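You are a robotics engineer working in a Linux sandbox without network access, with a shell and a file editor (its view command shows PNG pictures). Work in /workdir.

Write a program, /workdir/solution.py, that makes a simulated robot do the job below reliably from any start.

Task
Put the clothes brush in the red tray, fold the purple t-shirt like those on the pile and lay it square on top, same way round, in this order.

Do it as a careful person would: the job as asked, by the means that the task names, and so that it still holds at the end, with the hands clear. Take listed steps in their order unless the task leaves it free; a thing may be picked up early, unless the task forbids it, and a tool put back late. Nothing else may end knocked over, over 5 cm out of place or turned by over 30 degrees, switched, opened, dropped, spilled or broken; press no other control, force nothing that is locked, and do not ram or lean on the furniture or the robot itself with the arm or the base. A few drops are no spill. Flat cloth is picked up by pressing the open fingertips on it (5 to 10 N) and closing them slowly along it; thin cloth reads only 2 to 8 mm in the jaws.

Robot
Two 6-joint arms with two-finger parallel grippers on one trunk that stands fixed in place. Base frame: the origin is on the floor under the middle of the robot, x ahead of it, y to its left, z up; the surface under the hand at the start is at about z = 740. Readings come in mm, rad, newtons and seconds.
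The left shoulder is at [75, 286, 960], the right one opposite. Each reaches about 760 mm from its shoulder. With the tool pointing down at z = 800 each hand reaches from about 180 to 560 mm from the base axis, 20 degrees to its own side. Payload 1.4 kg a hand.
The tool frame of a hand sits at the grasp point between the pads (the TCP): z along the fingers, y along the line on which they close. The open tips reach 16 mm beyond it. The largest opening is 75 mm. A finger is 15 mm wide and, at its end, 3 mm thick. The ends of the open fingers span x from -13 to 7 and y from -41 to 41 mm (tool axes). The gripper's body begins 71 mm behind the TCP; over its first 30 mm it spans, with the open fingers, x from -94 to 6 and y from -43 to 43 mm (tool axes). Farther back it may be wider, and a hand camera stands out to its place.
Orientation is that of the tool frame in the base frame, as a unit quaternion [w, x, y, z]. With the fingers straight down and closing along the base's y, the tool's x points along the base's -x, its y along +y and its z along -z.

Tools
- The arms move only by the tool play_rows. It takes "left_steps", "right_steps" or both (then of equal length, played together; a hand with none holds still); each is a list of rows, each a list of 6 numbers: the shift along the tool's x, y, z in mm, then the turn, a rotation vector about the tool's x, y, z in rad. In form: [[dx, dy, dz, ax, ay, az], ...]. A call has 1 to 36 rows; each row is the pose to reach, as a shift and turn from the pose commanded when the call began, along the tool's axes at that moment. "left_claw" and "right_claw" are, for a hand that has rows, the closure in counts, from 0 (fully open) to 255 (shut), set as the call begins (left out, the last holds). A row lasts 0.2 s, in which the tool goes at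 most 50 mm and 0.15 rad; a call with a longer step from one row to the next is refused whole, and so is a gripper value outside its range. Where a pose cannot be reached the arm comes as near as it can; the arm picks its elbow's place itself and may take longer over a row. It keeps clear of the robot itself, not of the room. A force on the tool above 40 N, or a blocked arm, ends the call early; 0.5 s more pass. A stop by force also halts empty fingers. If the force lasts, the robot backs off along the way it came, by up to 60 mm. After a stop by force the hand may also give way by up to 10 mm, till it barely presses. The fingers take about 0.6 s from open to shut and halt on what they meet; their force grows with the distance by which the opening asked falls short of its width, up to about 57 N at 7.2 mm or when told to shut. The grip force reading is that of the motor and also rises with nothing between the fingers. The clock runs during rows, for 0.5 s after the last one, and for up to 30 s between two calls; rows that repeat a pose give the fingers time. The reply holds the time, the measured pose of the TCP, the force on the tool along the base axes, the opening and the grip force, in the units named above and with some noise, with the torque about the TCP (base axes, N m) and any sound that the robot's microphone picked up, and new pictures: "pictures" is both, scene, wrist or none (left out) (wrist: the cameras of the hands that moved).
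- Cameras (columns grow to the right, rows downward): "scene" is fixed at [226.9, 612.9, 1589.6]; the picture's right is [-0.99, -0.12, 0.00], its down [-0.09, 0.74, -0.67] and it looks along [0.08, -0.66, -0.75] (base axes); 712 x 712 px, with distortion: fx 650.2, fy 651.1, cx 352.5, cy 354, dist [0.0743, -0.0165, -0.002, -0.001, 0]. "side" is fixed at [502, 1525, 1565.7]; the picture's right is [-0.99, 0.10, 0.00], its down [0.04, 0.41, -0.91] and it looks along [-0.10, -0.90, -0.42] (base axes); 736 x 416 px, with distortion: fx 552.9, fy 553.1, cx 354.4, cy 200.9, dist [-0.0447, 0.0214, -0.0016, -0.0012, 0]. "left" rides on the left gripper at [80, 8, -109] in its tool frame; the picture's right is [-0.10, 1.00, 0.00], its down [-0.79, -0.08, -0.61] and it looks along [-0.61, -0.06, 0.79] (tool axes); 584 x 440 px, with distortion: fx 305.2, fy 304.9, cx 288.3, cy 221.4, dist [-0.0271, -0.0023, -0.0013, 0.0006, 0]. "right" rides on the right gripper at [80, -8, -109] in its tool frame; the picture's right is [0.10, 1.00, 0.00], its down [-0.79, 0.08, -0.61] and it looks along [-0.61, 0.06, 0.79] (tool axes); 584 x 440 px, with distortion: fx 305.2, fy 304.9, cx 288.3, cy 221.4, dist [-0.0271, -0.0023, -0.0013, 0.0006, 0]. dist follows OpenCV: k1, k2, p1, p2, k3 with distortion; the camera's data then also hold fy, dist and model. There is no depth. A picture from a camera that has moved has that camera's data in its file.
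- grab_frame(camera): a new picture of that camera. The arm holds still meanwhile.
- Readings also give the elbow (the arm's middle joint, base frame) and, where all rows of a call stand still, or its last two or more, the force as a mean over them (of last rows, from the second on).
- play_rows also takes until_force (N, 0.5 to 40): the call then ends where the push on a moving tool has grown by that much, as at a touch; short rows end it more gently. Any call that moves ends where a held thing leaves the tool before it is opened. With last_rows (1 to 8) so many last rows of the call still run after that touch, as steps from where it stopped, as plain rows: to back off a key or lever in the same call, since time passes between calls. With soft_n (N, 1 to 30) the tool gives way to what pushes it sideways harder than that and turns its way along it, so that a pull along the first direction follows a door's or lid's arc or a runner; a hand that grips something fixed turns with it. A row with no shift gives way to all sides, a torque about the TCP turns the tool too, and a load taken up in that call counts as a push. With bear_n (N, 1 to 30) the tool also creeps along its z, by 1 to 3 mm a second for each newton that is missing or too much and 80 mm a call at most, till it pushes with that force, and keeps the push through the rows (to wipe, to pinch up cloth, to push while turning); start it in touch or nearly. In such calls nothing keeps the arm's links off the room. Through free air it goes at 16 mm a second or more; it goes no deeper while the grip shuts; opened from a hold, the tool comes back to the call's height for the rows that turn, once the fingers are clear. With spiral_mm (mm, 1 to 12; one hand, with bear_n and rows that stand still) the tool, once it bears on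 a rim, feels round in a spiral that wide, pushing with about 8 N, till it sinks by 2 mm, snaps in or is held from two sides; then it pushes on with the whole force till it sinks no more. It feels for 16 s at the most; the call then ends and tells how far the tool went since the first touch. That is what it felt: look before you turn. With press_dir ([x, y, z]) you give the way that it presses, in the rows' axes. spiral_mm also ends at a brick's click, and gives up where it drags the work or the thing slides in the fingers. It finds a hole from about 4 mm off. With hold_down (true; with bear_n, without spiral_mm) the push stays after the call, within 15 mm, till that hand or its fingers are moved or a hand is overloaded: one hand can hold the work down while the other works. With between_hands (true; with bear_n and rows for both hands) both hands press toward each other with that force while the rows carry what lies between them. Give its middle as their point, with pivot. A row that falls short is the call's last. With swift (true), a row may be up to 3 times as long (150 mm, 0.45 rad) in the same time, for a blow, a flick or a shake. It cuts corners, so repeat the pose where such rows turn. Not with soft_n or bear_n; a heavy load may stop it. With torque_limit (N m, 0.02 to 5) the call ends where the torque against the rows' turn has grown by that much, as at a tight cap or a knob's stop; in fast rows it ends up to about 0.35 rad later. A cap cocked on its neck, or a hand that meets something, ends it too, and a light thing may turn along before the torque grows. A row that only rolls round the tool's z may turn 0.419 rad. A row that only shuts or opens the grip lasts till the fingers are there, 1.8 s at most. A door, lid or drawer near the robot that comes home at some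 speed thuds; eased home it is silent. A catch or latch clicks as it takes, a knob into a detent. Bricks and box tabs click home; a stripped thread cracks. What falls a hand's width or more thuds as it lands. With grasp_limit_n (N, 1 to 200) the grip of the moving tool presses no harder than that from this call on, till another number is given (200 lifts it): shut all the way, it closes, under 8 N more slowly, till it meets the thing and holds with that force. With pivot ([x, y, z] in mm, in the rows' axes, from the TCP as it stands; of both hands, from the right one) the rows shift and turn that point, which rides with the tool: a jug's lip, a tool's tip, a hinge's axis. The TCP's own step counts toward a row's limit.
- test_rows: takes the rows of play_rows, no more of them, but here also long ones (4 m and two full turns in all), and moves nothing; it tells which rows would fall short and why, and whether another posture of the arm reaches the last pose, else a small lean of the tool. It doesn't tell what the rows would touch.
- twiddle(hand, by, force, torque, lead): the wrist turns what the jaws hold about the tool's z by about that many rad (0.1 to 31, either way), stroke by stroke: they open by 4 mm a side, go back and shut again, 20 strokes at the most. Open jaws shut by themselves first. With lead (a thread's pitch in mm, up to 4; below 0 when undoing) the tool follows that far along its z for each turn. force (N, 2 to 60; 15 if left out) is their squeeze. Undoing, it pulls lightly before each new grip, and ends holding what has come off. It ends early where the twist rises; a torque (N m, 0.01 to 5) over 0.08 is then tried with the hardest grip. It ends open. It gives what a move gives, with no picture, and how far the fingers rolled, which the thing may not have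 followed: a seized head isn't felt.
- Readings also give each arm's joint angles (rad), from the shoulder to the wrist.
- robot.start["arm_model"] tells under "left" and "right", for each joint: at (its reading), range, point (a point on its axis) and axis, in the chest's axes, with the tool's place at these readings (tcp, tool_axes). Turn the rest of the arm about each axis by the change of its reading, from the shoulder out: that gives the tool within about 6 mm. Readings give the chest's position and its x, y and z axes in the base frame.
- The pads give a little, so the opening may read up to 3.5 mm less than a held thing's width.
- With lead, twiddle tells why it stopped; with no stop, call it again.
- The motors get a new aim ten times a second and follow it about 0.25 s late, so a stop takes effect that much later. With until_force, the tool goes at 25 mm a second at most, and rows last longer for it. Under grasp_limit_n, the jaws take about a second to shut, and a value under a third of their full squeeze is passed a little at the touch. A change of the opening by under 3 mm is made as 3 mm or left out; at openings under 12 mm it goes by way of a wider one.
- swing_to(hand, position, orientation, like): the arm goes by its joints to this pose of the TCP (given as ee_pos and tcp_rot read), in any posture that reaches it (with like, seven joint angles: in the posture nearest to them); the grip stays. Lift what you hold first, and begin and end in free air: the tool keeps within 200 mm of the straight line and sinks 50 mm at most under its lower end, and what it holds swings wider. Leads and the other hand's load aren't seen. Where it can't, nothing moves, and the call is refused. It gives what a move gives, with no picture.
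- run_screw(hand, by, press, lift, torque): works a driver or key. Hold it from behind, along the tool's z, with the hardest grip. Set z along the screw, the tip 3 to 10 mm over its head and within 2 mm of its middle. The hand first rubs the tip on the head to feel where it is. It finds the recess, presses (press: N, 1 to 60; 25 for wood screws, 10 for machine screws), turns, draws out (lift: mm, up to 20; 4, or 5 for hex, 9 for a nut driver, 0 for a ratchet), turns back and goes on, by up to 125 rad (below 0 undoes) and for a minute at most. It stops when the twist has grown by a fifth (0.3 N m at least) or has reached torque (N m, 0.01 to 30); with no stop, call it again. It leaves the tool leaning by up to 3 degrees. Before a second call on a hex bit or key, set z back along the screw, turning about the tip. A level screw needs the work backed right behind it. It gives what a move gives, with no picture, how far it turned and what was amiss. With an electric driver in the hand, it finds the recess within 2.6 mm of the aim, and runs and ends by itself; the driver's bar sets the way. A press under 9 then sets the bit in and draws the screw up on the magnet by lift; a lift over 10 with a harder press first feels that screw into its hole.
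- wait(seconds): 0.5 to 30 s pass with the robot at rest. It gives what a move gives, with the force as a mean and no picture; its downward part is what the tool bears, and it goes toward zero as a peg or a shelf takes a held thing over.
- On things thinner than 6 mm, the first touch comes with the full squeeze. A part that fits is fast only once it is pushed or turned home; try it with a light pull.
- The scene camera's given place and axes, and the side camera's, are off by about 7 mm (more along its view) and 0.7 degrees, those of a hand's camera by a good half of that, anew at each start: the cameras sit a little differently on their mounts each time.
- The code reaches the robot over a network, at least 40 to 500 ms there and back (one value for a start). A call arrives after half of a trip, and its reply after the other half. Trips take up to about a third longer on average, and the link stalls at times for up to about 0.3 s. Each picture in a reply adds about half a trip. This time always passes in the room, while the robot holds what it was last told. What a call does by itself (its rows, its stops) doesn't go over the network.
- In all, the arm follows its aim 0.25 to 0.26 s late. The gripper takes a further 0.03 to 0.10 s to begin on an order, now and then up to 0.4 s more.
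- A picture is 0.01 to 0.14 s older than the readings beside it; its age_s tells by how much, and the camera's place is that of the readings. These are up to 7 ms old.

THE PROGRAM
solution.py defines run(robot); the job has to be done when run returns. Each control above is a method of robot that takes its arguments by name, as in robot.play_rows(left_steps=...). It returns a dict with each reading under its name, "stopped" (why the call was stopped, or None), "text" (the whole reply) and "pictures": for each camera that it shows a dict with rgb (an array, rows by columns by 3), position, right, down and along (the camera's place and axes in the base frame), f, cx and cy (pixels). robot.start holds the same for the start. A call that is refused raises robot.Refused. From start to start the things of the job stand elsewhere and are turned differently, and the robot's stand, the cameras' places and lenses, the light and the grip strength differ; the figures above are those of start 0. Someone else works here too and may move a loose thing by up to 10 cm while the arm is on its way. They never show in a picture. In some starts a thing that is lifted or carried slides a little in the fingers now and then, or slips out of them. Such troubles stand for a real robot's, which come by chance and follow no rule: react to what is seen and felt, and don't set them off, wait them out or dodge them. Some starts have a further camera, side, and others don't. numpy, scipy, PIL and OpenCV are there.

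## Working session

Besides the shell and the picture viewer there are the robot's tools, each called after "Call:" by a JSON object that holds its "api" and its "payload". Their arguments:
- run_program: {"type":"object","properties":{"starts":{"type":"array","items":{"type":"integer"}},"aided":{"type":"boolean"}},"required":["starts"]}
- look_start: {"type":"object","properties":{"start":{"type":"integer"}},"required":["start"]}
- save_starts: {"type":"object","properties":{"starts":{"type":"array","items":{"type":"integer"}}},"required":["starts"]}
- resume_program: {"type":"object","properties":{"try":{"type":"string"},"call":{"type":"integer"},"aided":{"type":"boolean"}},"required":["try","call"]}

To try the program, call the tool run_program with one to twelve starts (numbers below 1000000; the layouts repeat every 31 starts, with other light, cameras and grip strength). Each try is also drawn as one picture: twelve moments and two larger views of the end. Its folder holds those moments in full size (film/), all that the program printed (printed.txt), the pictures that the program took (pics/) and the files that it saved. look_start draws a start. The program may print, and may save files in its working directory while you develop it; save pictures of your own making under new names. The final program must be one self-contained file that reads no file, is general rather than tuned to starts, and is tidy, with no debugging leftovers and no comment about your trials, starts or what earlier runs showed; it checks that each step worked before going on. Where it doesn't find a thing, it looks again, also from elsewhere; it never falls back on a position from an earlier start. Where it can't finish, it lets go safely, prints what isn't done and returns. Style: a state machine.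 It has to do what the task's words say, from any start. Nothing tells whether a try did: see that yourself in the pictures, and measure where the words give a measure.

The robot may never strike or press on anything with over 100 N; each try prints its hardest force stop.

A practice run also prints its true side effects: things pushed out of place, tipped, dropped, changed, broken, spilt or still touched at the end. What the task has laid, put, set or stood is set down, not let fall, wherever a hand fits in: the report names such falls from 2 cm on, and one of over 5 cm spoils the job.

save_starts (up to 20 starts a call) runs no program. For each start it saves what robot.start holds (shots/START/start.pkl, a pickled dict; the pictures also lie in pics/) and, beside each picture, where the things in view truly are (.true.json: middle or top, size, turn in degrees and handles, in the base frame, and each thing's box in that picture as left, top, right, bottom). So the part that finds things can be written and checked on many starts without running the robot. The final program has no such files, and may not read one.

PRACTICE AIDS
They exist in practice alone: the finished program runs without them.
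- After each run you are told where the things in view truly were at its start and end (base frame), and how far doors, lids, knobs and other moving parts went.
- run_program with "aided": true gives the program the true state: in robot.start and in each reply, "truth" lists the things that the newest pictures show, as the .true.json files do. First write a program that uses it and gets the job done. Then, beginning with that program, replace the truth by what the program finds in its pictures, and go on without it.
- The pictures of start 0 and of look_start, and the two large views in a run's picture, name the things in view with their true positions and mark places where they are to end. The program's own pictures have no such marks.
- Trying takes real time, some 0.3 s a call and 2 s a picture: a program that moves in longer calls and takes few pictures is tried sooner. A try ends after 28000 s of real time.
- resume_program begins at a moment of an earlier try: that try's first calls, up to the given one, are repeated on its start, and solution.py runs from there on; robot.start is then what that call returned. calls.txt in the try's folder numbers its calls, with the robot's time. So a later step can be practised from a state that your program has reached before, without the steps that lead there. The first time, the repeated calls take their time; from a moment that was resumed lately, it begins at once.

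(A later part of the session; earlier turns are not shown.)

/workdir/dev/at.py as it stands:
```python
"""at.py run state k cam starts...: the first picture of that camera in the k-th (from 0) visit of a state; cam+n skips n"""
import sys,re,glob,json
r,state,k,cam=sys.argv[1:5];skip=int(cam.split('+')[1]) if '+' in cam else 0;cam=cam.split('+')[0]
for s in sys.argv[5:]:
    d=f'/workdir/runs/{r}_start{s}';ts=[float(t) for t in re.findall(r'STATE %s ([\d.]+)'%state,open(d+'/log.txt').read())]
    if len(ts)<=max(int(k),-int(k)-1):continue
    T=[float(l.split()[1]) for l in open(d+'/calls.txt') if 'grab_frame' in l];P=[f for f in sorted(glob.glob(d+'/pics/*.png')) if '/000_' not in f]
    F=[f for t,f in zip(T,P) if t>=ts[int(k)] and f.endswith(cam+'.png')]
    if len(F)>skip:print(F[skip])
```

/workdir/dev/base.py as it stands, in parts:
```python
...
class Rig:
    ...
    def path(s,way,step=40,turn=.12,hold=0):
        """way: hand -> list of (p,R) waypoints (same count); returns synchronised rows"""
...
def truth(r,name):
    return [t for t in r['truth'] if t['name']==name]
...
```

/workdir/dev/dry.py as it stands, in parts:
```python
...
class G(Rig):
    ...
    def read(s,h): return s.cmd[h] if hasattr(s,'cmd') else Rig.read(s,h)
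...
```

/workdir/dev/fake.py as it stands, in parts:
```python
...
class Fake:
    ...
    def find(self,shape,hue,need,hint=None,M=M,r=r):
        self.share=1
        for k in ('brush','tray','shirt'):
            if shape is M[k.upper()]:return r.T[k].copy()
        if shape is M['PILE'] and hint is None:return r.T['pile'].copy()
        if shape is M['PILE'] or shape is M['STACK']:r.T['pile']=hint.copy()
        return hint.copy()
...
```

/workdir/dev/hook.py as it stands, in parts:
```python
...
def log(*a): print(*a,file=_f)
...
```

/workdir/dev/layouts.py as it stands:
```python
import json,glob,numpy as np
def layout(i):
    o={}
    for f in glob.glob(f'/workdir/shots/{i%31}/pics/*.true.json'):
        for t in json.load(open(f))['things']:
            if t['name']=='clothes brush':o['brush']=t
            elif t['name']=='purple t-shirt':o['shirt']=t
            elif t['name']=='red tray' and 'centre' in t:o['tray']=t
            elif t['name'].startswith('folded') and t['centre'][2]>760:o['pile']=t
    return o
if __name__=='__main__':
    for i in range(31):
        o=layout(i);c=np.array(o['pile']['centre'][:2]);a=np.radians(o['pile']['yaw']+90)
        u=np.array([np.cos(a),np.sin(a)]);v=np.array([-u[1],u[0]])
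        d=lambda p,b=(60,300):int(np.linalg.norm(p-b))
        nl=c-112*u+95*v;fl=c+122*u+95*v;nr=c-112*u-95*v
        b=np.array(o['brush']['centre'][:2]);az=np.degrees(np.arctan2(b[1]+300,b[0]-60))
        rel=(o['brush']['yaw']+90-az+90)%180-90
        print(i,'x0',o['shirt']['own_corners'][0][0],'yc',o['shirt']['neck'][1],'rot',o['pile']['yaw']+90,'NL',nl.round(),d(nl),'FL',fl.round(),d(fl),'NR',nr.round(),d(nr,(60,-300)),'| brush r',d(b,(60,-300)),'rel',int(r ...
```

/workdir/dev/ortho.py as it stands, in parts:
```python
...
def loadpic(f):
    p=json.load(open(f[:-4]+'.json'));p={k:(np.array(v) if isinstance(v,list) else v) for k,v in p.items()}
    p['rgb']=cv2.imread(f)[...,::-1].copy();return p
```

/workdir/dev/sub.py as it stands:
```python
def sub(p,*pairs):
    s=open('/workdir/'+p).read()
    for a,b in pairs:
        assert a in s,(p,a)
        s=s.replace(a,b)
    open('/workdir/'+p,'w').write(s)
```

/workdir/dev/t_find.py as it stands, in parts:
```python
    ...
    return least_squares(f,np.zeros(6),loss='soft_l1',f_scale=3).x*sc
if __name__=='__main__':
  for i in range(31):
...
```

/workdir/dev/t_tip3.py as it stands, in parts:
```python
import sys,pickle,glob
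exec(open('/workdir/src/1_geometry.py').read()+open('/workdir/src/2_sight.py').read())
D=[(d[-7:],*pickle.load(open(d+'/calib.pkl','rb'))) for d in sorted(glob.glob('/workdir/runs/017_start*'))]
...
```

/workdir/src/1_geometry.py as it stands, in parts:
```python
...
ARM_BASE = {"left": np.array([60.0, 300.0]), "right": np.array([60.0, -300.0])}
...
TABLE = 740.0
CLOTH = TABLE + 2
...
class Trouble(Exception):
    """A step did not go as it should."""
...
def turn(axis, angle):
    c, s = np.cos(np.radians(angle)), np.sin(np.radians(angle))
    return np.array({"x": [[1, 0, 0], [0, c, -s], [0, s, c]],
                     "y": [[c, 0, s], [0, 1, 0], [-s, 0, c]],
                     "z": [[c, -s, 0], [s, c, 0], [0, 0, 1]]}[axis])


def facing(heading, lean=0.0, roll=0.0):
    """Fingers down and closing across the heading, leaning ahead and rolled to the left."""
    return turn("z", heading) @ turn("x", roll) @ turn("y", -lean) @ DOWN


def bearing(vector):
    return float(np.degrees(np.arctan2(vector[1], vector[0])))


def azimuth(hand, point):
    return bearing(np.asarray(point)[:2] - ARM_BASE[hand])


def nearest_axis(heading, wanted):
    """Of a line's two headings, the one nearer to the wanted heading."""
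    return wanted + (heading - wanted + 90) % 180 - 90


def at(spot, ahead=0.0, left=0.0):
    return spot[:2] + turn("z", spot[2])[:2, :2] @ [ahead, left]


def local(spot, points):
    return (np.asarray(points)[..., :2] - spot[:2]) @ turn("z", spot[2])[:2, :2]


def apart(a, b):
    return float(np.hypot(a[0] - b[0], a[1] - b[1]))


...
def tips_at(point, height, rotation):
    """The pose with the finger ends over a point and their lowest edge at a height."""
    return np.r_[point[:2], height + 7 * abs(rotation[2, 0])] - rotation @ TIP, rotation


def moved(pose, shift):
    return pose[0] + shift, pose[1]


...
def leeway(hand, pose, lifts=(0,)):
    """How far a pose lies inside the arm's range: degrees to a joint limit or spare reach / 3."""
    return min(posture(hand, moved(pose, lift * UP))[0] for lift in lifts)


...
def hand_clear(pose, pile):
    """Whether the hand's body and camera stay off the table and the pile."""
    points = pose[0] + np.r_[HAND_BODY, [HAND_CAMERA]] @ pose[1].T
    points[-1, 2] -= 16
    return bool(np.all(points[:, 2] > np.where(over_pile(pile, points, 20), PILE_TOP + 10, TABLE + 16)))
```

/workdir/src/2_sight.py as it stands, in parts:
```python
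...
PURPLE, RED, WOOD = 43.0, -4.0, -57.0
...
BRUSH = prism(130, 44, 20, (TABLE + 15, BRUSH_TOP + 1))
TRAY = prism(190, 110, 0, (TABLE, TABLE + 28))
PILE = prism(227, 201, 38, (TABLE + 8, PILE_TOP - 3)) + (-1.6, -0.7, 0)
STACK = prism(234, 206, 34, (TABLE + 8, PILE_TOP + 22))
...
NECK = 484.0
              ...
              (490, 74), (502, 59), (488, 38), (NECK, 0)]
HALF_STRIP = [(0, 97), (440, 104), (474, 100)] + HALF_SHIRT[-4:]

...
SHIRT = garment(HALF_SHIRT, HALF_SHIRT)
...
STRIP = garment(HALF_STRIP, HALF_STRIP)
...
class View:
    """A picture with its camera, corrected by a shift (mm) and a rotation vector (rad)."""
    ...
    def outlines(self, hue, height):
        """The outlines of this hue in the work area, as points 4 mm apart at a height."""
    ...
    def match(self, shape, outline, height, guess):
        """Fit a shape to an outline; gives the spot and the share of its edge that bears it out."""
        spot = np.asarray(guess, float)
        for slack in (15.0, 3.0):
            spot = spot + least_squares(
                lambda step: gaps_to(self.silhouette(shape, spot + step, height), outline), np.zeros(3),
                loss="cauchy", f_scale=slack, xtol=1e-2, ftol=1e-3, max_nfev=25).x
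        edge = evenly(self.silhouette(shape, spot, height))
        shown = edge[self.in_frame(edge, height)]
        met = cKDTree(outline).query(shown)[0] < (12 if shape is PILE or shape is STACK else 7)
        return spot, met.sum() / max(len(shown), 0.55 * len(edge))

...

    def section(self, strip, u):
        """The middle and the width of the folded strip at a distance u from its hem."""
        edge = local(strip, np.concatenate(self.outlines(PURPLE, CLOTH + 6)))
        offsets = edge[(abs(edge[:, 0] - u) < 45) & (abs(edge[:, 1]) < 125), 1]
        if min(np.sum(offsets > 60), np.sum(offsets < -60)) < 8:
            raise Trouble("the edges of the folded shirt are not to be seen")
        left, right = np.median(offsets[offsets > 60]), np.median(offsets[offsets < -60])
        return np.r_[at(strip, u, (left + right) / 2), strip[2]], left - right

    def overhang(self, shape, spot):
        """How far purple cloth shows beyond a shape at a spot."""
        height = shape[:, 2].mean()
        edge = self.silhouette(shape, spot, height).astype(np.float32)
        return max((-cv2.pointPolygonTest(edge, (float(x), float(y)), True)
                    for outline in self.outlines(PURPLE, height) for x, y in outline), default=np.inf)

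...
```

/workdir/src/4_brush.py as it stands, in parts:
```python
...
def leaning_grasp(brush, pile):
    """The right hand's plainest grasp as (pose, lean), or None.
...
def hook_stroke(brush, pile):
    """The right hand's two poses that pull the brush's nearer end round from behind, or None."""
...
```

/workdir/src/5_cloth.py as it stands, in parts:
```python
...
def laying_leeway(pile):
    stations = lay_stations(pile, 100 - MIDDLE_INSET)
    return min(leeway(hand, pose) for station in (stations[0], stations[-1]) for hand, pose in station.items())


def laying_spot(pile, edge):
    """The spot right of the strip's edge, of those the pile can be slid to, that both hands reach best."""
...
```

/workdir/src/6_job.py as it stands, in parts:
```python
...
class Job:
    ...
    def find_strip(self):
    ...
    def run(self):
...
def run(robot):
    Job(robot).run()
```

```bash
cd /workdir; python3 - <<'E'
import re,glob,ast,numpy as np
np.set_printoptions(precision=1,suppress=True,linewidth=200)
for d in sorted(glob.glob('runs/021_start*')):
    L=open(d+'/log.txt').read()
    out=[]
    for m in re.finditer(r"find \['(pile|stack)'\] \[(.*?)\] ([\d.]+)\n((?:find.*\n)*)((?:   truth.*\n)+)",L):
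        p=np.array(m[2].split(),float)
        tr=re.findall(r'truth folded purple t-shirt (\[.*\]) ([-\d.]+) (\d+)',m[5])
        tr=[(ast.literal_eval(t[0]),float(t[1])) for t in tr]
        top=[t for t in tr if t[0][2]>760];bot=[t for t in tr if t[0][2]<=760]
        if top: out.append((m[1],np.r_[p[:2]-top[0][0][:2],p[2]-top[0][1]],np.r_[np.array(bot[0][0][:2])-top[0][0][:2],bot[0][1]-top[0][1]] if bot else None))
    print(d[5:],*out[0],'|',*out[-1])
E
cat shots/0/pics/*scene.true.json | head -c 2500
```

```text
021_start2015 pile [ 4.7  3.8 -2.2] [-3. -1. -3.] | pile [ 4.7  3.7 -2.1] [-3. -1. -3.]
021_start2016 pile [-1.7  3.8 -1.4] [-1.  2. -2.] | pile [-2.2  3.5 -3.7] [-2. -1. -3.]
021_start2017 pile [-1.9 -0.2 -0.7] [-3.  3. -2.] | stack [ -2.  -12.2   0.4] [-3. -6. -2.]
021_start2018 pile [ 1.  -2.6 -1.4] [-3.  2. -2.] | stack [ -1.6 -14.    0.8] [-2. -4. -2.]
021_start2019 pile [-7.5 -0.2 -2.8] [-3.  3. -3.] | stack [-8.2  6.3 -0.7] [-4. -7. -2.]
021_start2020 pile [-3.7  7.  -0.2] [ 0. 10. -3.] | stack [-6.3  2.2  1.1] [ 1.  2. -2.]
021_start2021 pile [-3.7  2.9 -1.6] [-2. -4. -3.] | pile [-4.5  3.  -2.4] [-3. -9. -2.]
{"time_s": 0.0, "things": [{"name": "clothes brush", "centre": [711.0, -438.0, 757.0], "size": [44.0, 130.0, 34.0], "yaw": -27.0, "tilt": 0, "foot_top_z": [740.0, 774.0], "box": [147, 199, 202, 246]}, {"name": "red tray", "top": [315.0, 295.0, 744.0], "size": [102.0, 182.0], "yaw": -90.0}, {"name": "purple t-shirt", "centre": [444.0, -40.0, 742.0], "corners": [[184.0, -222.0, 743.0], [571.0, -315.0, 743.0], [571.0, 234.0, 743.0], [184.0, 142.0, 742.0]], "top_z": 747.0, "own_corners": [[184.0, 142.0, 742.0], [184.0, -222.0, 743.0], [571.0, -315.0, 743.0], [571.0, 234.0, 743.0]], "lies_open": 1.0, "neck": [668.0, -40.0, 742.0], "box": [110, 270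, 427, 541]}, {"name": "folded purple t-shirt", "centre": [428.0, -477.0, 771.0], "size": [215.0, 244.0, 21.0], "yaw": -96.0, "tilt": 0, "foot_top_z": [761.0, 781.0], "box": [248, 214, 366, 248]}, {"name": "folded purple t-shirt", "centre": [425.0, -478.0, 750.0], "size": [215.0, 244.0, 21.0], "yaw": -99.0, "tilt": 0, "foot_top_z": [738.0, 762.0], "box": [251, 233, 373, 260]}, {"name": "red tray", "centre": [315.0, 295.0, 754.0], "size": [110.0, 190.0, 28.0], "yaw": -90.0, "tilt": 0, "foot_top_z": [740.0, 768.0], "box": [225, 541, 387, 653]}]}Traceback (most recent call last):
  File "<stdin>", line 12, in <module>
IndexError: list index out of range
```

```bash
cd /workdir; cat dev/fake.py dev/sub.py; python3 - <<'E'
import re,glob,ast,numpy as np,sys
exec(''.join(open(f).read() for f in sorted(glob.glob('src/[0-9]_*.py'))))
np.set_printoptions(precision=1,suppress=True,linewidth=200)
for d in sorted(glob.glob('runs/021_start*')):
    L=open(d+'/log.txt').read()
    a=re.findall(r"STATE find_strip.*?find \['strip'\] \[(.*?)\] ([\d.]+)\n.*?find \['pile'\] \[(.*?)\] ([\d.]+)",L,re.S)
    if len(a)<2: continue
    s0,p0,s1,p1=[np.array(x.split(),float) for x in (a[0][0],a[0][2],a[1][0],a[1][2])]
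    dest=laying_spot(p0,min(at(s0,u,-v)[1] for u,v in HALF_STRIP))
    print(d[9:],'strip',s0,a[0][1],s1-s0,a[1][1],'pile',p0,'dest',dest,'err',p1-dest,'leeway %.1f %.1f'%(laying_leeway(dest),laying_leeway(p1)))
for y in (-220,-235,-250,-265,-280): print(y,[round(laying_leeway(np.array([x,y,0.])),1) for x in (340,360,380,400,420)])
E
```

```text
"""fake.py [layouts]: run solution.py against a kinematic stand-in; reports low leeway, guard hits and crashes"""
import sys,os,pickle,traceback,numpy as np
from scipy.spatial.transform import Rotation as Rot
sys.path.insert(0,'/workdir/dev')
from layouts import layout
class Refused(Exception):pass
class Fake:
    Refused=Refused
    def __init__(s,i,M):
        s.M=M;s.start=pickle.load(open(f'/workdir/shots/{i%31}/start.pkl','rb'));s.t=0;s.notes=[]
        s.p={h:(np.array(s.start[h+'_ee_pos']),Rot.from_quat(np.roll(s.start[h+'_tcp_rot'],-1)).as_matrix()) for h in('left','right')}
        s.w={h:75 for h in s.p};o=layout(i);n=o['shirt']['neck'];s.held=None;s.pin=0
        s.T=dict(shirt=np.array([n[0]-484,n[1],0.]),**{k:np.array([*o[k]['centre'][:2],o[k]['yaw']+90.]) for k in ('pile','tray','brush')})
    def reply(s):
        r=dict(s.start);r['t']=round(s.t,1);r['text']='';r['stopped']=None
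        for h,(p,R) in s.p.items():
            q=p.copy();q[2]+=max(0,742-(p+16*R[:,2])[2])
            r[h+'_ee_pos']=q;r[h+'_tcp_rot']=np.roll(Rot.from_matrix(R).as_quat(),1);r[h+'_gripper_width']=s.w[h]
        return r
    def grab_frame(s,camera): s.t+=.5;return {**s.reply(),'pictures':{camera:s.start['pictures'].get(camera,s.start['pictures']['scene'])}}
    def test_rows(s,**k): return {'text':'every row is in reach'}
    def wait(s,seconds): s.t+=seconds;return s.reply()
    def swing_to(s,hand,position,orientation,like=None):
        s.p[hand]=(np.array(position),Rot.from_quat(np.roll(orientation,-1)).as_matrix());s.t+=1;return s.reply()
    def play_rows(s,**k):
        import json;json.dumps(k)
        fr=sys._getframe(1);who=[]
        while fr:
            if fr.f_code.co_name not in('<genexpr>','g','_llook','run','_logged','play','move','travel','shift','<module>'):who.append(f'{fr.f_code.co_name}')
            fr=fr.f_back
        for h in s.p:
            if h+'_steps' not in k:continue
            rows=k[h+'_steps'];assert 1<=len(rows)<=36;p0,R0=s.p[h];prev=s.p[h];low=(99,);guard=(99,)
            for r in rows:
                q=(p0+R0@r[:3],R0@Rot.from_rotvec(r[3:]).as_matrix())
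                assert np.linalg.norm(q[0]-prev[0])<=50 and Rot.from_matrix(prev[1].T@q[1]).magnitude()<=.15,'step'
                prev=q;low=min(low,(round(s.M['leeway'](h,q),1),*q[0].round()))
                c=q[0]+q[1]@[80,0,-109];guard=min(guard,(round(np.linalg.norm(np.maximum(0,[c[0]-160,c[2]-840,abs(c[1])-420]))),*c.round()))
            if low[0]<2.5:s.notes.append(f'{who[0]} {h} leeway {[float(v) for v in low]}')
            if guard[0]<24:s.notes.append(f'{who[0]} {h} guard {[float(v) for v in guard]}')
            s.p[h]=prev;c=k.get(h+'_claw')
            if s.held and s.held[0]==h:
                d=prev[0]+prev[1]@s.held[1];y=prev[1][:,1];s.T['brush']=np.array([d[0],d[1],np.degrees(np.arctan2(y[1],y[0]))+90])
            if c is not None:
                assert 0<=c<=255;s.w[h]=75-c*75/255
                if s.held and s.held[0]==h and c<255:s.held=None
                if c==255 and len(rows)==1 and prev[0][2]<780:
                    s.w[h]=6
                    if np.hypot(*(prev[0][:2]-s.T['brush'][:2]))<50:s.w[h]=43;s.held=(h,prev[1].T@(np.r_[s.T['brush'][:2],prev[0][2]]-prev[0]))
            if 'turn_brush' in who and prev[0][2]<790 and abs(prev[0][2]-p0[2])<1:
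                b=s.T['brush'];o=s.M['azimuth']('right',b);a=s.M['nearest_axis'](b[2],o+15);b[2]=a-38*np.sign(a-o);b[:2]+=(prev[0]-p0)[:2]*.4
            if 'draw_shirt' in who:s.T['shirt'][0]=188
            if 'push_pile' not in who and not all(s.M['hand_clear']((q[0]+[0,0,max(0,745-(q[0]+16*q[1][:,2])[2])],q[1]),s.T['pile']) for q in [(p0+R0@r[:3],R0@Rot.from_rotvec(r[3:]).as_matrix()) for r in rows]):s.notes.append(f'{who[0]} {h} not clear {(prev[0]+prev[1]@[80,0,-109]).round()} pile {s.T["pile"].round()}')
            for r in rows:
                q=(p0+R0@r[:3],R0@Rot.from_rotvec(r[3:]).as_matrix());c=q[0]+q[1]@[80,0,-109];c[2]+=max(0,745-(q[0]+16*q[1][:,2])[2])
                if c[2]<768+28 and np.all(abs(s.M['local'](s.T['tray'],c))<(95+20,55+20)):s.notes.append(f'{who[0]} {h} camera at tray')
        s.t+=.2*len(rows)+.8;return s.reply()
for i in map(int,sys.argv[1:] or range(31)):
    d=f'/tmp/fake/x_start{i}';os.makedirs(d,exist_ok=True);os.chdir(d)
    M={'__name__':'sol'};exec(compile(open('/workdir/solution.py').read(),'solution.py','exec'),M);r=Fake(i,M)
    init=M['Job'].__init__
    def init2(self,robot,init=init):init(self,robot);r.job=self
    M['Job'].__init__=init2
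    def find(self,shape,hue,need,hint=None,M=M,r=r):
        self.share=1
        for k in ('brush','tray','shirt'):
            if shape is M[k.upper()]:return r.T[k].copy()
        if shape is M['PILE'] and hint is None:return r.T['pile'].copy()
        if shape is M['PILE'] or shape is M['STACK']:r.T['pile']=hint.copy()
        return hint.copy()
    V=M['View'];V.find=find;M['truefit']=lambda*a:np.zeros(6)
    V.find_fingertips=lambda self,pose:self.pixels(M['tip_of'](pose));V.shows_shift=lambda*a:False;V.overhang=lambda*a:0
    V.section=lambda self,strip,u,M=M:(np.r_[M['at'](strip,u),0],200.)
    if 'fake_setup' in M:M['fake_setup'](r)
    print(i,end=' ')
    try:M['run'](r)
    except Exception:traceback.print_exc()
    for n in dict.fromkeys(r.notes):print('     ',n)
def sub(p,*pairs):
    s=open('/workdir/'+p).read()
    for a,b in pairs:
        assert a in s,(p,a)
        s=s.replace(a,b)
    open('/workdir/'+p,'w').write(s)
start2016 strip [184.1  12.1  -0.4] 0.52 [ 0.1 -0.1  0. ] 0.52 pile [ 354.  -297.5  -19.1] dest [ 362. -243.   -9.] err [5.4 3.4 3.3] leeway 7.0 8.7
start2017 strip [183.9  18.9  -0.8] 0.6 [ 0.1 -0.1  0. ] 0.6 pile [ 346.3 -462.    -1.1] dest [ 362.  -221.2    0. ] err [-3.  -1.1  2.8] leeway 14.7 15.8
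start2018 strip [182.   16.4  -1. ] 0.55 [0.  0.1 0. ] 0.54 pile [ 342.8 -475.5   -3.5] dest [ 362.  -225.3    0. ] err [-2.8 -2.5  1.7] leeway 14.9 15.6
start2019 strip [194.1  42.8  -1.5] 0.68 [0.  0.1 0. ] 0.68 pile [ 328.5 -460.1   -2.9] dest [ 370.  -208.7   -3. ] err [-2.3 -4.7  1.1] leeway 14.2 14.4
start2020 strip [174.3  19.8  -1.4] 0.62 [-0.2  0.   0. ] 0.61 pile [ 391.4 -292.     9.9] dest [ 378.  -230.9    3. ] err [12.9  5.  -5.2] leeway 13.3 9.2
start2021 strip [193.7  22.5  -2.8] 0.58 [ 0.1 -0.4  0. ] 0.57 pile [ 346.2 -417.1  -10.8] dest [ 362.  -232.9    0. ] err [-0.2  0.7  2.3] leeway 14.4 14.2
start2022 strip [180.4  20.    2. ] 0.59 [-0.2 -0.7  0.1] 0.59 pile [ 354.6 -346.4    0.5] dest [ 362.  -206.9    0. ] err [ 5.8 -2.  -1.8] leeway 14.0 14.3
start2023 strip [182.3   8.6  -0.3] 0.65 [ 0.   0.2 -0.1] 0.64 pile [ 452.9 -376.5   14. ] dest [ 378.  -233.7    3. ] err [27.2 -5.   0.4] leeway 12.6 6.4
start2024 strip [196.9  11.1   2.9] 0.62 [ 0.5 -6.4 -2.2] 0.54 pile [ 341.7 -326.6   11.1] dest [ 362.  -215.8    0. ] err [-12.6 -16.6   3.6] leeway 14.4 10.4
start2025 strip [188.9  33.7  -1.8] 0.69 [-0.3  0.6 -0.3] 0.75 pile [ 324.2 -385.3   -1.8] dest [ 362.  -214.1    0. ] err [-12.5   2.5   3.3] leeway 14.3 13.8
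start2026 strip [191.    7.8   2.4] 0.7 [ 0.  -0.1  0. ] 0.7 pile [ 388.3 -381.9   -3.3] dest [ 378.  -219.1    0. ] err [  8.3 -11.5   0.7] leeway 14.5 10.6
-220 [np.float64(11.1), np.float64(14.3), np.float64(13.9), np.float64(9.9), np.float64(5.7)]
-235 [np.float64(12.1), np.float64(14.2), np.float64(10.5), np.float64(6.5), np.float64(2.4)]
-250 [np.float64(8.9), np.float64(10.7), np.float64(7.0), np.float64(3.1), np.float64(-0.9)]
-265 [np.float64(2.4), np.float64(5.7), np.float64(3.5), np.float64(-0.3), np.float64(-4.3)]
-280 [np.float64(-3.7), np.float64(0.2), np.float64(-0.2), np.float64(-3.9), np.float64(-7.8)]
```

```bash
cd /workdir; cat > dev/t_reach.py <<'E'
import re,glob,ast,numpy as np,sys
sys.path.insert(0,'dev')
from layouts import layout
exec(''.join(open(f).read() for f in sorted(glob.glob('src/[0-9]_*.py'))))
np.set_printoptions(precision=1,suppress=True,linewidth=200)
rng=np.random.default_rng(0)
for i in range(31):
    o=layout(i);b,p=[np.array([*o[k]['centre'][:2],o[k]['yaw']+90.]) for k in ('brush','pile')]
    c=Counter()
    for _ in range(14):
        bb=b+rng.normal(0,(5,5,1.5));pp=p+rng.normal(0,(5,5,1.5))
        g=leaning_grasp(bb,pp)
        c['grasp%d'%g[1] if g else 'hook' if hook_stroke(bb,pp) else 'NONE']+=1
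    print(i,b,'r %d rel %d'%(apart(b,ARM_BASE['right']),nearest_axis(b[2]-azimuth('right',b),0)),dict(c))
E
time python3 dev/t_reach.py; grep -l 'STATE turn_brush' runs/02*/log.txt runs/01[4-9]*/log.txt
```

```text
0 [ 711. -438.   63.] r 665 rel 74 {'hook': 10, 'NONE': 4}
1 [ 625. -345.  213.] r 566 rel 37 {'grasp24': 4, 'grasp28': 10}
2 [ 612. -432.   61.] r 567 rel 74 {'grasp40': 6, 'grasp44': 6, 'grasp36': 1, 'grasp48': 1}
3 [ 574. -418.  223.] r 527 rel 55 {'grasp20': 6, 'grasp16': 8}
4 [ 733. -397.  142.] r 679 rel -29 {'grasp48': 14}
5 [ 711. -269.  -15.] r 651 rel -17 {'grasp44': 8, 'grasp48': 6}
6 [ 733. -392.   47.] r 679 rel 54 {'hook': 2, 'grasp48': 12}
7 [ 715. -314.  116.] r 655 rel -62 {'grasp48': 14}
8 [ 720. -383.   -1.] r 665 rel 6 {'grasp36': 7, 'grasp48': 7}
9 [ 736. -230.  163.] r 679 rel -22 {'grasp48': 14}
10 [ 643. -463.  -32.] r 605 rel -16 {'grasp32': 10, 'grasp36': 4}
11 [ 647. -310.   -9.] r 587 rel -8 {'grasp28': 11, 'grasp24': 2, 'grasp32': 1}
12 [ 601. -399.  205.] r 549 rel 35 {'grasp20': 9, 'grasp24': 5}
13 [ 619. -464.  161.] r 582 rel -2 {'grasp28': 14}
14 [ 697. -366.  211.] r 640 rel 36 {'grasp48': 14}
15 [ 651. -395.  165.] r 598 rel -5 {'grasp28': 1, 'grasp32': 11, 'grasp36': 2}
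16 [ 710. -321.  -60.] r 650 rel -58 {'grasp48': 14}
17 [ 638. -383.  122.] r 583 rel -49 {'grasp36': 6, 'grasp40': 6, 'grasp44': 2}
18 [ 696. -335.  170.] r 636 rel -6 {'grasp40': 10, 'grasp44': 4}
19 [ 617. -328.   55.] r 557 rel 57 {'grasp28': 8, 'grasp36': 1, 'grasp32': 5}
20 [ 637. -374.  118.] r 581 rel -54 {'grasp36': 6, 'grasp44': 2, 'grasp40': 6}
21 [ 645. -378.  199.] r 590 rel 26 {'grasp36': 3, 'grasp32': 9, 'grasp28': 2}
22 [ 694. -274.  -89.] r 634 rel 88 {'hook': 14}
23 [ 625. -340.  231.] r 566 rel 55 {'grasp36': 5, 'grasp32': 7, 'grasp40': 1, 'grasp28': 1}
24 [ 668. -212.  267.] r 614 rel 78 {'grasp48': 7, 'grasp44': 7}
25 [ 741. -464.  260.] r 700 rel -86 {'NONE': 4, 'hook': 10}
26 [ 693. -445.  122.] r 649 rel -45 {'grasp48': 14}
27 [ 686. -221.  -48.] r 630 rel -55 {'grasp48': 13, 'grasp44': 1}
28 [ 631. -391.  145.] r 578 rel -25 {'grasp28': 12, 'grasp32': 2}
29 [ 582. -345.   78.] r 523 rel 82 {'grasp16': 1, 'grasp24': 2, 'grasp28': 3, 'grasp0': 6, 'grasp8': 1, 'grasp20': 1}
30 [ 662. -455.   36.] r 621 rel 50 {'grasp36': 12, 'grasp48': 2}
runs/020_start0/log.txt
runs/020_start22/log.txt
runs/020_start25/log.txt
runs/021_start2015/log.txt
real	0m16.863s
user	0m16.981s
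sys	0m0.060s
```

```bash
cd /workdir; cat > /tmp/t.py <<'E'
import re,glob,ast,numpy as np,sys
sys.path.insert(0,'dev')
exec(''.join(open(f).read() for f in sorted(glob.glob('src/[0-9]_*.py'))))
np.set_printoptions(precision=1,suppress=True,linewidth=200)
for brush,pile in (((712.1,-434.6,63.2),(432.7,-473,-8.2)),((746,-469,80),(350,-478,-26))):
  brush=np.array(brush,float);pile=np.array(pile,float)
  outward = azimuth("right", brush)
  axis = np.r_[brush[:2], nearest_axis(brush[2], outward + 15)]
  sense = np.sign(axis[2] - outward)
  behind = at(axis, -32, -sense * 36)
  pull = turn("z", outward + 0.5 * nearest_axis(axis[2] + 90 - outward, 0)) @ (-66, 0, 0)
  print(behind,pull)
  for lean in range(39,84,6):
    print(lean,end=' ')
    for twist in (0,60, -60, 80, -80, 100, -100,120,-120):
        start = tips_at(behind, TABLE + 14, facing(outward, lean) @ turn("z", twist))
        print('%d:%.0f/%.0f/%s'%(twist,leeway("right", start),leeway("right", start,(45,)),''.join(str(int(hand_clear(moved(start, k * pull), pile))) for k in (0, 0.5, 1))),end='  ')
    print()
E
python3 /tmp/t.py; for s in 0 22 25; do grep -E "find \['brush|STATE (turn|pass)" runs/020_start$s/log.txt | head -6; done
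```

```text
[ 729.8 -479.4] [-62.3  21.7   0. ]
39 0:-10/-12/100  60:-6/-7/111  -60:-4/-5/111  80:-2/-3/111  -80:-0/-1/111  100:2/1/110  -100:4/3/110  120:4/4/100  -120:-2/-2/110  
45 0:-3/-3/100  60:1/1/110  -60:3/3/110  80:4/4/110  -80:6/6/110  100:8/8/110  -100:10/10/110  120:4/4/100  -120:-2/-2/100  
51 0:5/4/100  60:8/8/110  -60:10/10/100  80:10/11/110  -80:12/13/110  100:13/14/100  -100:15/16/110  120:3/3/000  -120:-2/-2/000  
57 0:11/11/000  60:13/14/100  -60:15/16/100  80:15/16/100  -80:17/18/100  100:17/19/000  -100:18/18/000  120:3/3/000  -120:-2/-2/000  
63 0:16/17/000  60:17/19/100  -60:19/21/100  80:18/20/000  -80:20/22/000  100:20/22/000  -100:18/18/000  120:2/2/000  -120:-2/-2/000  
69 0:20/22/000  60:20/22/000  -60:22/24/000  80:20/23/000  -80:23/25/000  100:21/21/000  -100:18/18/000  120:1/1/000  -120:-2/-2/000  
75 0:23/25/000  60:22/25/000  -60:24/27/000  80:21/25/000  -80:23/27/000  100:20/20/000  -100:18/18/000  120:0/0/000  -120:-2/-2/000  
81 0:24/28/000  60:22/26/000  -60:24/28/000  80:20/25/000  -80:22/27/000  100:19/19/000  -100:18/18/000  120:-1/-1/000  -120:-2/-2/000  
[ 775.9 -506.8] [-64.6  13.6   0. ]
39 0:-28/-29/111  60:-23/-23/111  -60:-21/-22/111  80:-19/-20/111  -80:-18/-18/111  100:-15/-16/111  -100:-14/-14/111  120:-11/-11/111  -120:-10/-10/111  
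45 0:-20/-21/111  60:-16/-16/111  -60:-14/-15/111  80:-12/-13/111  -80:-11/-11/111  100:-9/-9/111  -100:-8/-7/111  120:-6/-5/111  -120:-4/-4/111  
51 0:-13/-13/111  60:-9/-9/111  -60:-8/-8/111  80:-7/-6/111  -80:-5/-5/111  100:-4/-3/111  -100:-2/-2/111  120:-1/0/000  -120:-1/-1/000  
57 0:-6/-6/000  60:-4/-3/111  -60:-2/-2/111  80:-2/-1/111  -80:-0/1/111  100:0/2/000  -100:2/3/000  120:2/2/000  -120:-2/-2/000  
63 0:-1/-0/000  60:1/2/111  -60:2/3/111  80:2/4/000  -80:3/5/000  100:3/5/000  -100:5/7/000  120:1/1/000  -120:-2/-2/000  
69 0:3/5/000  60:4/6/000  -60:5/7/000  80:4/7/000  -80:6/8/000  100:5/8/000  -100:6/9/000  120:0/0/000  -120:-2/-2/000  
75 0:6/8/000  60:5/8/000  -60:7/9/000  80:5/8/000  -80:6/10/000  100:5/9/000  -100:6/10/000  120:-0/-0/000  -120:-2/-2/000  
81 0:8/11/000  60:6/9/000  -60:7/11/000  80:5/9/000  -80:6/10/000  100:4/8/000  -100:5/10/000  120:-1/-1/000  -120:-2/-2/000  
find ['brush'] [ 710.  -431.1   64. ] 1.0
STATE turn_brush 36.5 cpu 1.5
find ['brush'] [ 654.9 -411.9   62.3] 1.0
STATE pass_brush 53.6 cpu 2.0
find ['brush'] [362.6  60.5  31.2] 1.0
find ['brush'] [316.5 291.2 180.4] 1.0
find ['brush'] [ 696.2 -275.2  -88.9] 1.0
STATE turn_brush 38.5 cpu 1.5
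find ['brush'] [ 648.9 -269.7 -110.5] 1.0
STATE pass_brush 54.2 cpu 1.9
find ['brush'] [395.9  52.2  29.6] 1.0
find ['brush'] [365.3 389.8   1.3] 1.0
find ['brush'] [ 741.8 -467.1   79.7] 1.0
STATE turn_brush 33.3 cpu 1.5
find ['brush'] [ 685.7 -454.7   79.2] 1.0
STATE turn_brush 48.9 cpu 2.1
find ['brush'] [ 645.1 -437.5   58. ] 1.0
STATE pass_brush 63.3 cpu 2.4
```

```bash
cd /workdir; python3 - <<'E'
import sys;sys.path.insert(0,'dev')
from sub import sub
sub('src/4_brush.py',('''    behind = at(axis, -32, -sense * 36)
    pull = turn("z", outward + 0.5 * nearest_axis(axis[2] + 90 - outward, 0)) @ (-66, 0, 0)
    for lean, twist in itertools.product(range(30, 75, 3), (60, -60, 80, -80, 100, -100)):
        start = tips_at(behind, TABLE + 14, facing(outward, lean) @ turn("z", twist))
        if leeway("right", start, (0, 45)) > 3 and all(hand_clear(moved(start, k * pull), pile) for k in (0, 0.5, 1)):
            return start, moved(start, pull)
    return None''','''    inward = -turn("z", outward + 0.5 * nearest_axis(axis[2] + 90 - outward, 0))[:, 0]
    for margin, length, offset, height, lean, twist in itertools.product(
            (3, 0), (66, 50, 34), (32, 44), (14, 20), range(30, 75, 3), (60, -60, 80, -80, 100, -100)):
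        start = tips_at(at(axis, -offset, -sense * 36), TABLE + height, facing(outward, lean) @ turn("z", twist))
        if (all(hand_clear(moved(start, share * length * inward), pile) for share in (1, 0.5, 0))
                and leeway("right", start, (0, 45)) > margin):
            return start, moved(start, length * inward)
    return None'''))
E
time python3 dev/t_reach.py | grep -E 'hook|NONE'; cat dev/ortho.py
cat > dev/t_strip.py <<'E'
"""t_strip.py runs...: the strip's measure against the truth"""
import re,glob,ast,numpy as np,sys,subprocess,os
sys.path.insert(0,'/workdir/dev')
from ortho import loadpic
exec(''.join(open(f).read() for f in sorted(glob.glob('/workdir/src/[0-9]_*.py'))))
np.set_printoptions(precision=1,suppress=True,linewidth=200)
def cases(runs):
  for r in runs:
    for d in sorted(glob.glob(f'/workdir/runs/{r}_start*')):
        L=open(d+'/log.txt').read()
        c=re.search(r'calib \[(.*?)\] \[(.*?)\]',L)
        for k,m in enumerate(list(re.finditer(r"STATE find_strip.*?find \['strip'\] \[(.*?)\] ([\d.]+)\n.*?truth shirt (\{.*?\})",L,re.S))[:2]):
            f=subprocess.run(['python3','/workdir/dev/at.py',r,'find_strip',str(k),'scene',d.split('start')[1]],capture_output=True,text=True).stdout.strip()
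            if not f: continue
            T=ast.literal_eval(m[3]);C=np.array(T['corners'])[:,:2];C=C[np.argsort(C[:,0])]
            yield os.path.basename(d),k,View(loadpic(f),np.r_[np.array(c[1].split(),float),np.radians(np.array(c[2].split(),float))]),np.array(m[1].split(),float),T,C
if __name__=='__main__':
  for d,k,v,s,T,C in cases(sys.argv[1:]):
    hem,sh=C[:2].mean(0),C[2:].mean(0)
    s=v.find(STRIP,PURPLE,.3,s);sh_=v.match(STRIP,np.concatenate(v.outlines(PURPLE,CLOTH)),CLOTH,s)[1]
    try:
        m,w=v.measure_strip(s)
    except Trouble as e: print(d,k,e);continue
    print(d,k,'fit',s,'%.2f'%sh_,'meas',m,'w %.0f'%w,'| true hem',local(m,hem),'sh',local(m,sh),'neck',local(m,T['neck']),'dhead %.1f'%(bearing(sh-hem)-m[2]),'fit %.1f'%(bearing(sh-hem)-s[2]),'tw %.0f %.0f'%(abs(C[0,1]-C[1,1]),abs(C[2,1]-C[3,1])))
E
```

```text
0 [ 711. -438.   63.] r 665 rel 74 {'hook': 14}
6 [ 733. -392.   47.] r 679 rel 54 {'hook': 2, 'grasp48': 12}
22 [ 694. -274.  -89.] r 634 rel 88 {'hook': 14}
25 [ 741. -464.  260.] r 700 rel -86 {'hook': 14}
import pickle,json,numpy as np,cv2,sys
def project(p,P):
    d=np.asarray(P,float)-np.asarray(p['position'])
    z=d@np.asarray(p['along']);x=d@np.asarray(p['right'])/z;y=d@np.asarray(p['down'])/z
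    k1,k2,p1,p2,k3=p['dist'];r2=x*x+y*y;k=1+k1*r2+k2*r2*r2+k3*r2**3
    xd=x*k+2*p1*x*y+p2*(r2+2*x*x);yd=y*k+p1*(r2+2*y*y)+2*p2*x*y
    return np.stack([p['f']*xd+p['cx'],p['fy']*yd+p['cy']],-1)
def ortho(p,z,x0=100,x1=900,y0=-700,y1=600,s=1.0):
    xs=np.arange(x1,x0,-1/s);ys=np.arange(y1,y0,-1/s)
    X,Y=np.meshgrid(xs,ys,indexing='ij')
    uv=project(p,np.stack([X,Y,np.full_like(X,z)],-1)).astype(np.float32)
    return cv2.remap(p['rgb'],uv[...,0],uv[...,1],cv2.INTER_CUBIC)
def rays(p,uv):
    uv=np.asarray(uv,np.float64).reshape(-1,1,2)
    K=np.array([[p['f'],0,p['cx']],[0,p['fy'],p['cy']],[0,0,1]])
    n=cv2.undistortPoints(uv,K,np.asarray(p['dist'],float)).reshape(-1,2)
    d=n[:,:1]*p['right']+n[:,1:]*p['down']+np.asarray(p['along'])
    return d/np.linalg.norm(d,axis=1)[:,None]
def tri(obs):
    A=np.zeros((3,3));b=np.zeros(3)
    for p,uv in obs:
        d=rays(p,uv)[0];M=np.eye(3)-np.outer(d,d);A+=M;b+=M@p['position']
    return np.linalg.solve(A,b)
def loadpic(f):
    p=json.load(open(f[:-4]+'.json'));p={k:(np.array(v) if isinstance(v,list) else v) for k,v in p.items()}
    p['rgb']=cv2.imread(f)[...,::-1].copy();return p
real	0m18.199s
user	0m18.332s
sys	0m0.053s
```

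```bash
cd /workdir; python3 - <<'E'
import sys,re;sys.path.insert(0,'dev')
from sub import sub
s=open('src/2_sight.py').read()
a=s.index('    def section(');b=s.index('    def overhang(')
s=s[:a]+'''    def measure_strip(self, strip):
        """The folded strip's spot and mean width, from its two flanks and its two ends."""
        u, v = local(strip, np.concatenate(self.outlines(PURPLE, CLOTH + 6))).T
        flanks = []
        for side in (1, -1):
            bands = {mark: side * v[(abs(u - mark) < 15) & (abs(side * v - 102) < 36)] for mark in range(35, 440, 25)}
            marks = [(mark, side * np.percentile(band, 25)) for mark, band in bands.items() if len(band) > 3]
            if len(marks) < 5:
                raise Trouble("the edges of the folded shirt are not to be seen")
            flanks.append(np.polyfit(*np.transpose(marks), 1))
        slope, aside = np.mean(flanks, axis=0)
        ends = [u[(abs(u - end) < 25) & (abs(v) < half)] - end for end, half in ((0, 70), (NECK, 30))]
        ahead = np.mean([np.median(end) for end in ends if len(end) > 8] or [0])
        return (np.r_[at(strip, ahead, aside), strip[2] + bearing((1, slope))],
                np.polyval(flanks[0] - flanks[1], NECK / 2))

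'''+s[b:]
open('src/2_sight.py','w').write(s)
sub('src/2_sight.py',('''        for slack in (15.0, 3.0):''','''        soft = not any(shape is crisp for crisp in (BRUSH, TRAY, SHIRT))
        for slack in (15.0, 7.0 if soft and shape is not PILE else 3.0):'''),
('(12 if shape is PILE or shape is STACK else 7)','(12 if soft else 7)'),
('HALF_STRIP = [(0, 97), (440, 104), (474, 100)]','HALF_STRIP = [(0, 102), (440, 110), (468, 104)]'))
E
python3 dev/t_strip.py 021 020
```

```text
021_start2016 0 fit [181.1  10.8  -1.8] 0.91 meas [182.6  18.9  -2. ] w 214 | true hem [ 5.  -1.2] sh [459.7  15. ] neck [472.3  11.9] dhead 2.0 fit 1.8 tw 197 191
021_start2016 1 fit [181.3  10.7  -1.8] 0.91 meas [182.5  18.8  -2. ] w 214 | true hem [ 5.  -1.1] sh [459.7  14.9] neck [472.3  11.9] dhead 2.0 fit 1.8 tw 197 191
021_start2017 0 fit [187.3  27.8  -1. ] 0.99 meas [188.6  31.9  -0.7] w 218 | true hem [ 2.9 -0.9] sh [454.4   2.8] neck [477.6 -11. ] dhead 0.5 fit 0.7 tw 214 220
021_start2017 1 fit [187.3  27.9  -1. ] 1.00 meas [188.3  32.   -0.7] w 218 | true hem [ 3.2 -0.9] sh [454.7   3. ] neck [477.9 -10.7] dhead 0.5 fit 0.8 tw 214 220
021_start2018 0 fit [185.9  27.1  -1.3] 0.99 meas [188.8  29.9  -1. ] w 219 | true hem [ 3.8 -4.3] sh [455.2   3.4] neck [476.4  -8.2] dhead 1.0 fit 1.2 tw 221 228
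021_start2018 1 fit [185.9  26.9  -1.2] 0.99 meas [188.6  29.9  -1.1] w 219 | true hem [ 4.  -4.3] sh [455.4   3.5] neck [476.6  -8.1] dhead 1.0 fit 1.2 tw 221 228
021_start2019 0 fit [191.7  44.9  -2.2] 0.96 meas [188.6  40.6  -2.1] w 211 | true hem [ 4.5 -1.5] sh [464.3  -1.4] neck [483.   -6.7] dhead 0.0 fit 0.1 tw 196 210
021_start2019 1 fit [191.7  44.9  -2.2] 0.97 meas [188.6  40.5  -2.1] w 211 | true hem [ 4.5 -1.4] sh [464.3  -1.4] neck [483.   -6.7] dhead -0.0 fit 0.1 tw 196 210
021_start2020 0 fit [175.3  19.   -2.2] 0.92 meas [179.4  27.   -2.6] w 210 | true hem [ 6.4 -7.3] sh [471.8 -16.6] neck [479.1  21.8] dhead -1.1 fit -1.6 tw 187 188
021_start2020 1 fit [175.2  18.9  -2.2] 0.92 meas [179.5  27.   -2.6] w 211 | true hem [ 6.3 -7.3] sh [471.7 -16.4] neck [479.  22.] dhead -1.1 fit -1.6 tw 187 188
021_start2021 0 fit [186.4  21.8  -1.1] 0.96 meas [189.1  29.   -0.8] w 221 | true hem [ 6.  -1.9] sh [456.3   8.8] neck [482.1  -4.9] dhead 1.4 fit 1.6 tw 200 226
021_start2021 1 fit [186.1  21.9  -1.1] 0.94 meas [189.1  29.   -0.8] w 221 | true hem [ 5.9 -1.9] sh [456.3   8.7] neck [482.   -4.9] dhead 1.3 fit 1.6 tw 200 226
021_start2022 0 fit [185.8  20.4   0.4] 0.82 meas [187.1  20.2  -0.8] w 219 | true hem [ 9.6 -7.5] sh [449.1  -5.1] neck [474.8  11.7] dhead 0.3 fit -0.9 tw 195 227
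021_start2022 1 fit [185.5  18.7   0.9] 0.71 meas [187.   20.2  -0.8] w 218 | true hem [ 9.6 -7.6] sh [449.1  -5.7] neck [474.9  11.2] dhead 0.2 fit -1.4 tw 195 227
021_start2023 0 fit [184.6  10.   -1.8] 0.99 meas [190.2  19.6  -2.3] w 213 | true hem [ 2.8 -1.9] sh [458.5   3.9] neck [475.8   7.6] dhead 0.7 fit 0.3 tw 199 210
021_start2023 1 fit [184.7  10.1  -1.9] 0.98 meas [190.3  19.5  -2.3] w 213 | true hem [ 2.8 -1.9] sh [458.4   4.1] neck [475.7   7.8] dhead 0.8 fit 0.3 tw 199 210
021_start2024 0 fit [193.7   8.2   1.7] 1.00 meas [191.3   2.7   1.7] w 217 | true hem [6.4 6.1] sh [480.3 -22.7] neck [481.1   4.8] dhead -3.5 fit -3.5 tw 204 169
021_start2024 1 fit [193.7   5.6   2. ] 1.00 meas [191.3   2.6   1.7] w 217 | true hem [6.4 6.2] sh [480.2 -22.7] neck [481.1   4.8] dhead -3.5 fit -3.7 tw 204 169
021_start2025 0 fit [193.7  32.3  -1.5] 0.99 meas [197.8  35.6  -1.6] w 208 | true hem [  3.5 -11.5] sh [472.3  19.3] neck [475.7 -10.1] dhead 3.8 fit 3.6 tw 208 177
021_start2025 1 fit [193.9  32.2  -1.5] 0.99 meas [197.8  35.5  -1.6] w 208 | true hem [  3.5 -11.4] sh [472.3  19.3] neck [475.6 -10.1] dhead 3.7 fit 3.6 tw 208 177
021_start2026 0 fit [191.4   9.2   0.7] 0.96 meas [192.3  18.3   0.4] w 212 | true hem [0.2 1.2] sh [457.2   3.7] neck [478.7   3.6] dhead 0.3 fit -0.0 tw 185 220
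021_start2026 1 fit [191.5   9.2   0.7] 0.91 meas [192.4  18.5   0.4] w 212 | true hem [0.1 1. ] sh [457.2   3.7] neck [478.7   3.6] dhead 0.3 fit -0.0 tw 185 220
020_start0 0 fit [199.9  33.   -0.8] 0.68 meas [195.5  39.5  -2.5] w 206 | true hem [ 3.7 -3.4] sh [474.   10.5] neck [476.8 -19.4] dhead 1.7 fit -0.0 tw 234 156
020_start0 1 fit [199.8  32.1  -0.7] 0.68 meas [195.5  39.4  -2.6] w 206 | true hem [ 3.7 -3.3] sh [474.   10.7] neck [476.9 -19.2] dhead 1.7 fit -0.1 tw 234 156
020_start1 0 fit [175.   23.4  -2.4] 0.66 meas [181.7  22.3   0.2] w 200 | true hem [  7.8 -12.8] sh [477.3   3.3] neck [475.3 -14.7] dhead 2.0 fit 4.5 tw 237 152
020_start1 1 fit [175.1  23.5  -2.4] 0.66 meas [181.6  22.3   0.1] w 200 | true hem [  7.8 -12.9] sh [477.4   3.4] neck [475.3 -14.6] dhead 2.0 fit 4.5 tw 237 152
020_start10 0 fit [199.2  30.6  -0.1] 0.66 meas [200.   41.6  -2.8] w 199 | true hem [ 1.5 -9.5] sh [474.7   8.9] neck [472.   -7.3] dhead 2.2 fit -0.5 tw 240 150
020_start10 1 fit [198.9  30.3  -0.1] 0.68 meas [200.   41.4  -2.8] w 200 | true hem [ 1.4 -9.4] sh [474.6   9. ] neck [471.9  -7.2] dhead 2.2 fit -0.5 tw 240 150
020_start14 0 fit [187.7  22.9   1.2] 0.70 meas [185.4  32.9  -1.9] w 186 | true hem [14.6  0.1] sh [467.7  -9.9] neck [479.7   4. ] dhead -1.3 fit -4.4 tw 199 169
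020_start14 1 fit [187.6  22.8   1.2] 0.61 meas [185.4  33.   -1.9] w 186 | true hem [14.7 -0. ] sh [467.7  -9.8] neck [479.8   4.1] dhead -1.2 fit -4.4 tw 199 169
020_start18 0 fit [182.8  34.5  -3.8] 0.64 meas [186.6  26.5   0.3] w 197 | true hem [5.  1.4] sh [464.4  -3. ] neck [474.5  -1.1] dhead -0.6 fit 3.6 tw 244 168
020_start18 1 fit [183.1  34.2  -3.8] 0.65 meas [186.6  26.5   0.3] w 197 | true hem [4.9 1.5] sh [464.4  -3. ] neck [474.4  -1. ] dhead -0.6 fit 3.6 tw 244 168
020_start2 0 fit [192.7  33.8  -6. ] 0.67 meas [195.6  23.   -1.3] w 205 | true hem [6.9 1.1] sh [478.2  13.1] neck [477.8 -13.9] dhead 1.5 fit 6.1 tw 252 146
020_start2 1 fit [192.6  33.9  -6. ] 0.70 meas [195.5  23.   -1.3] w 205 | true hem [7.  1.1] sh [478.3  13.1] neck [478.  -13.9] dhead 1.5 fit 6.1 tw 252 146
020_start22 0 fit [200.5  30.1  -1.2] 0.79 meas [204.1  24.5   0. ] w 204 | true hem [-0.6  9.5] sh [482.3 -11.8] neck [477.9   1.2] dhead -2.5 fit -1.3 tw 236 142
020_start22 1 fit [200.5  29.8  -1.1] 0.74 meas [204.2  24.3   0.1] w 204 | true hem [-0.7  9.8] sh [482.3 -11.9] neck [477.8   1.1] dhead -2.6 fit -1.4 tw 236 142
020_start24 0 fit [197.   26.2   0.1] 0.87 meas [199.4  17.2   1.4] w 213 | true hem [ 9.5 -1.5] sh [489.7   1.5] neck [483.5  -6.8] dhead 0.4 fit 1.6 tw 240 133
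020_start24 1 fit [197.8  12.3   2.5] 0.79 meas [199.8  17.5   1.4] w 212 | true hem [ 9.1 -1.8] sh [489.4   1.1] neck [483.2  -7.3] dhead 0.3 fit -0.8 tw 240 133
020_start25 0 fit [186.1  27.8   1.3] 0.82 meas [186.1  24.3   0.2] w 202 | true hem [6.9 0.2] sh [477.4  11.7] neck [477.8 -14.8] dhead 1.4 fit 0.3 tw 227 169
020_start25 1 fit [186.4  28.3   1.1] 0.81 meas [185.8  24.2   0.2] w 202 | true hem [7.2 0.3] sh [477.7  11.7] neck [478.2 -14.8] dhead 1.4 fit 0.4 tw 227 169
020_start28 0 fit [190.1  28.   -0.2] 0.83 meas [191.3  35.2  -1.7] w 200 | true hem [ 4.4 -7.1] sh [470.3   3.6] neck [478.7   6.9] dhead 1.3 fit -0.1 tw 222 174
020_start28 1 fit [190.1  28.1  -0.3] 0.84 meas [191.4  35.3  -1.7] w 200 | true hem [ 4.3 -7.1] sh [470.2   3.7] neck [478.6   6.9] dhead 1.3 fit -0.1 tw 222 174
020_start30 0 fit [179.7  27.8  -1.1] 1.00 meas [184.5  35.3  -1.7] w 204 | true hem [4.5 1.9] sh [483.7  18.4] neck [480.7   1.8] dhead 2.0 fit 1.4 tw 208 149
020_start30 1 fit [179.8  27.8  -1.1] 1.00 meas [184.7  35.2  -1.7] w 205 | true hem [4.3 1.9] sh [483.5  18.3] neck [480.5   1.7] dhead 2.0 fit 1.4 tw 208 149
020_start8 0 fit [187.1  19.6   0.2] 0.80 meas [194.    8.7   1.5] w 212 | true hem [-1.4  4.3] sh [478.4   9.3] neck [473.9 -10.1] dhead 0.6 fit 1.9 tw 228 147
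020_start8 1 fit [187.   20.2   0.1] 0.75 meas [194.1   8.6   1.5] w 212 | true hem [-1.5  4.4] sh [478.3   9.4] neck [473.8 -10. ] dhead 0.6 fit 2.0 tw 228 147
```

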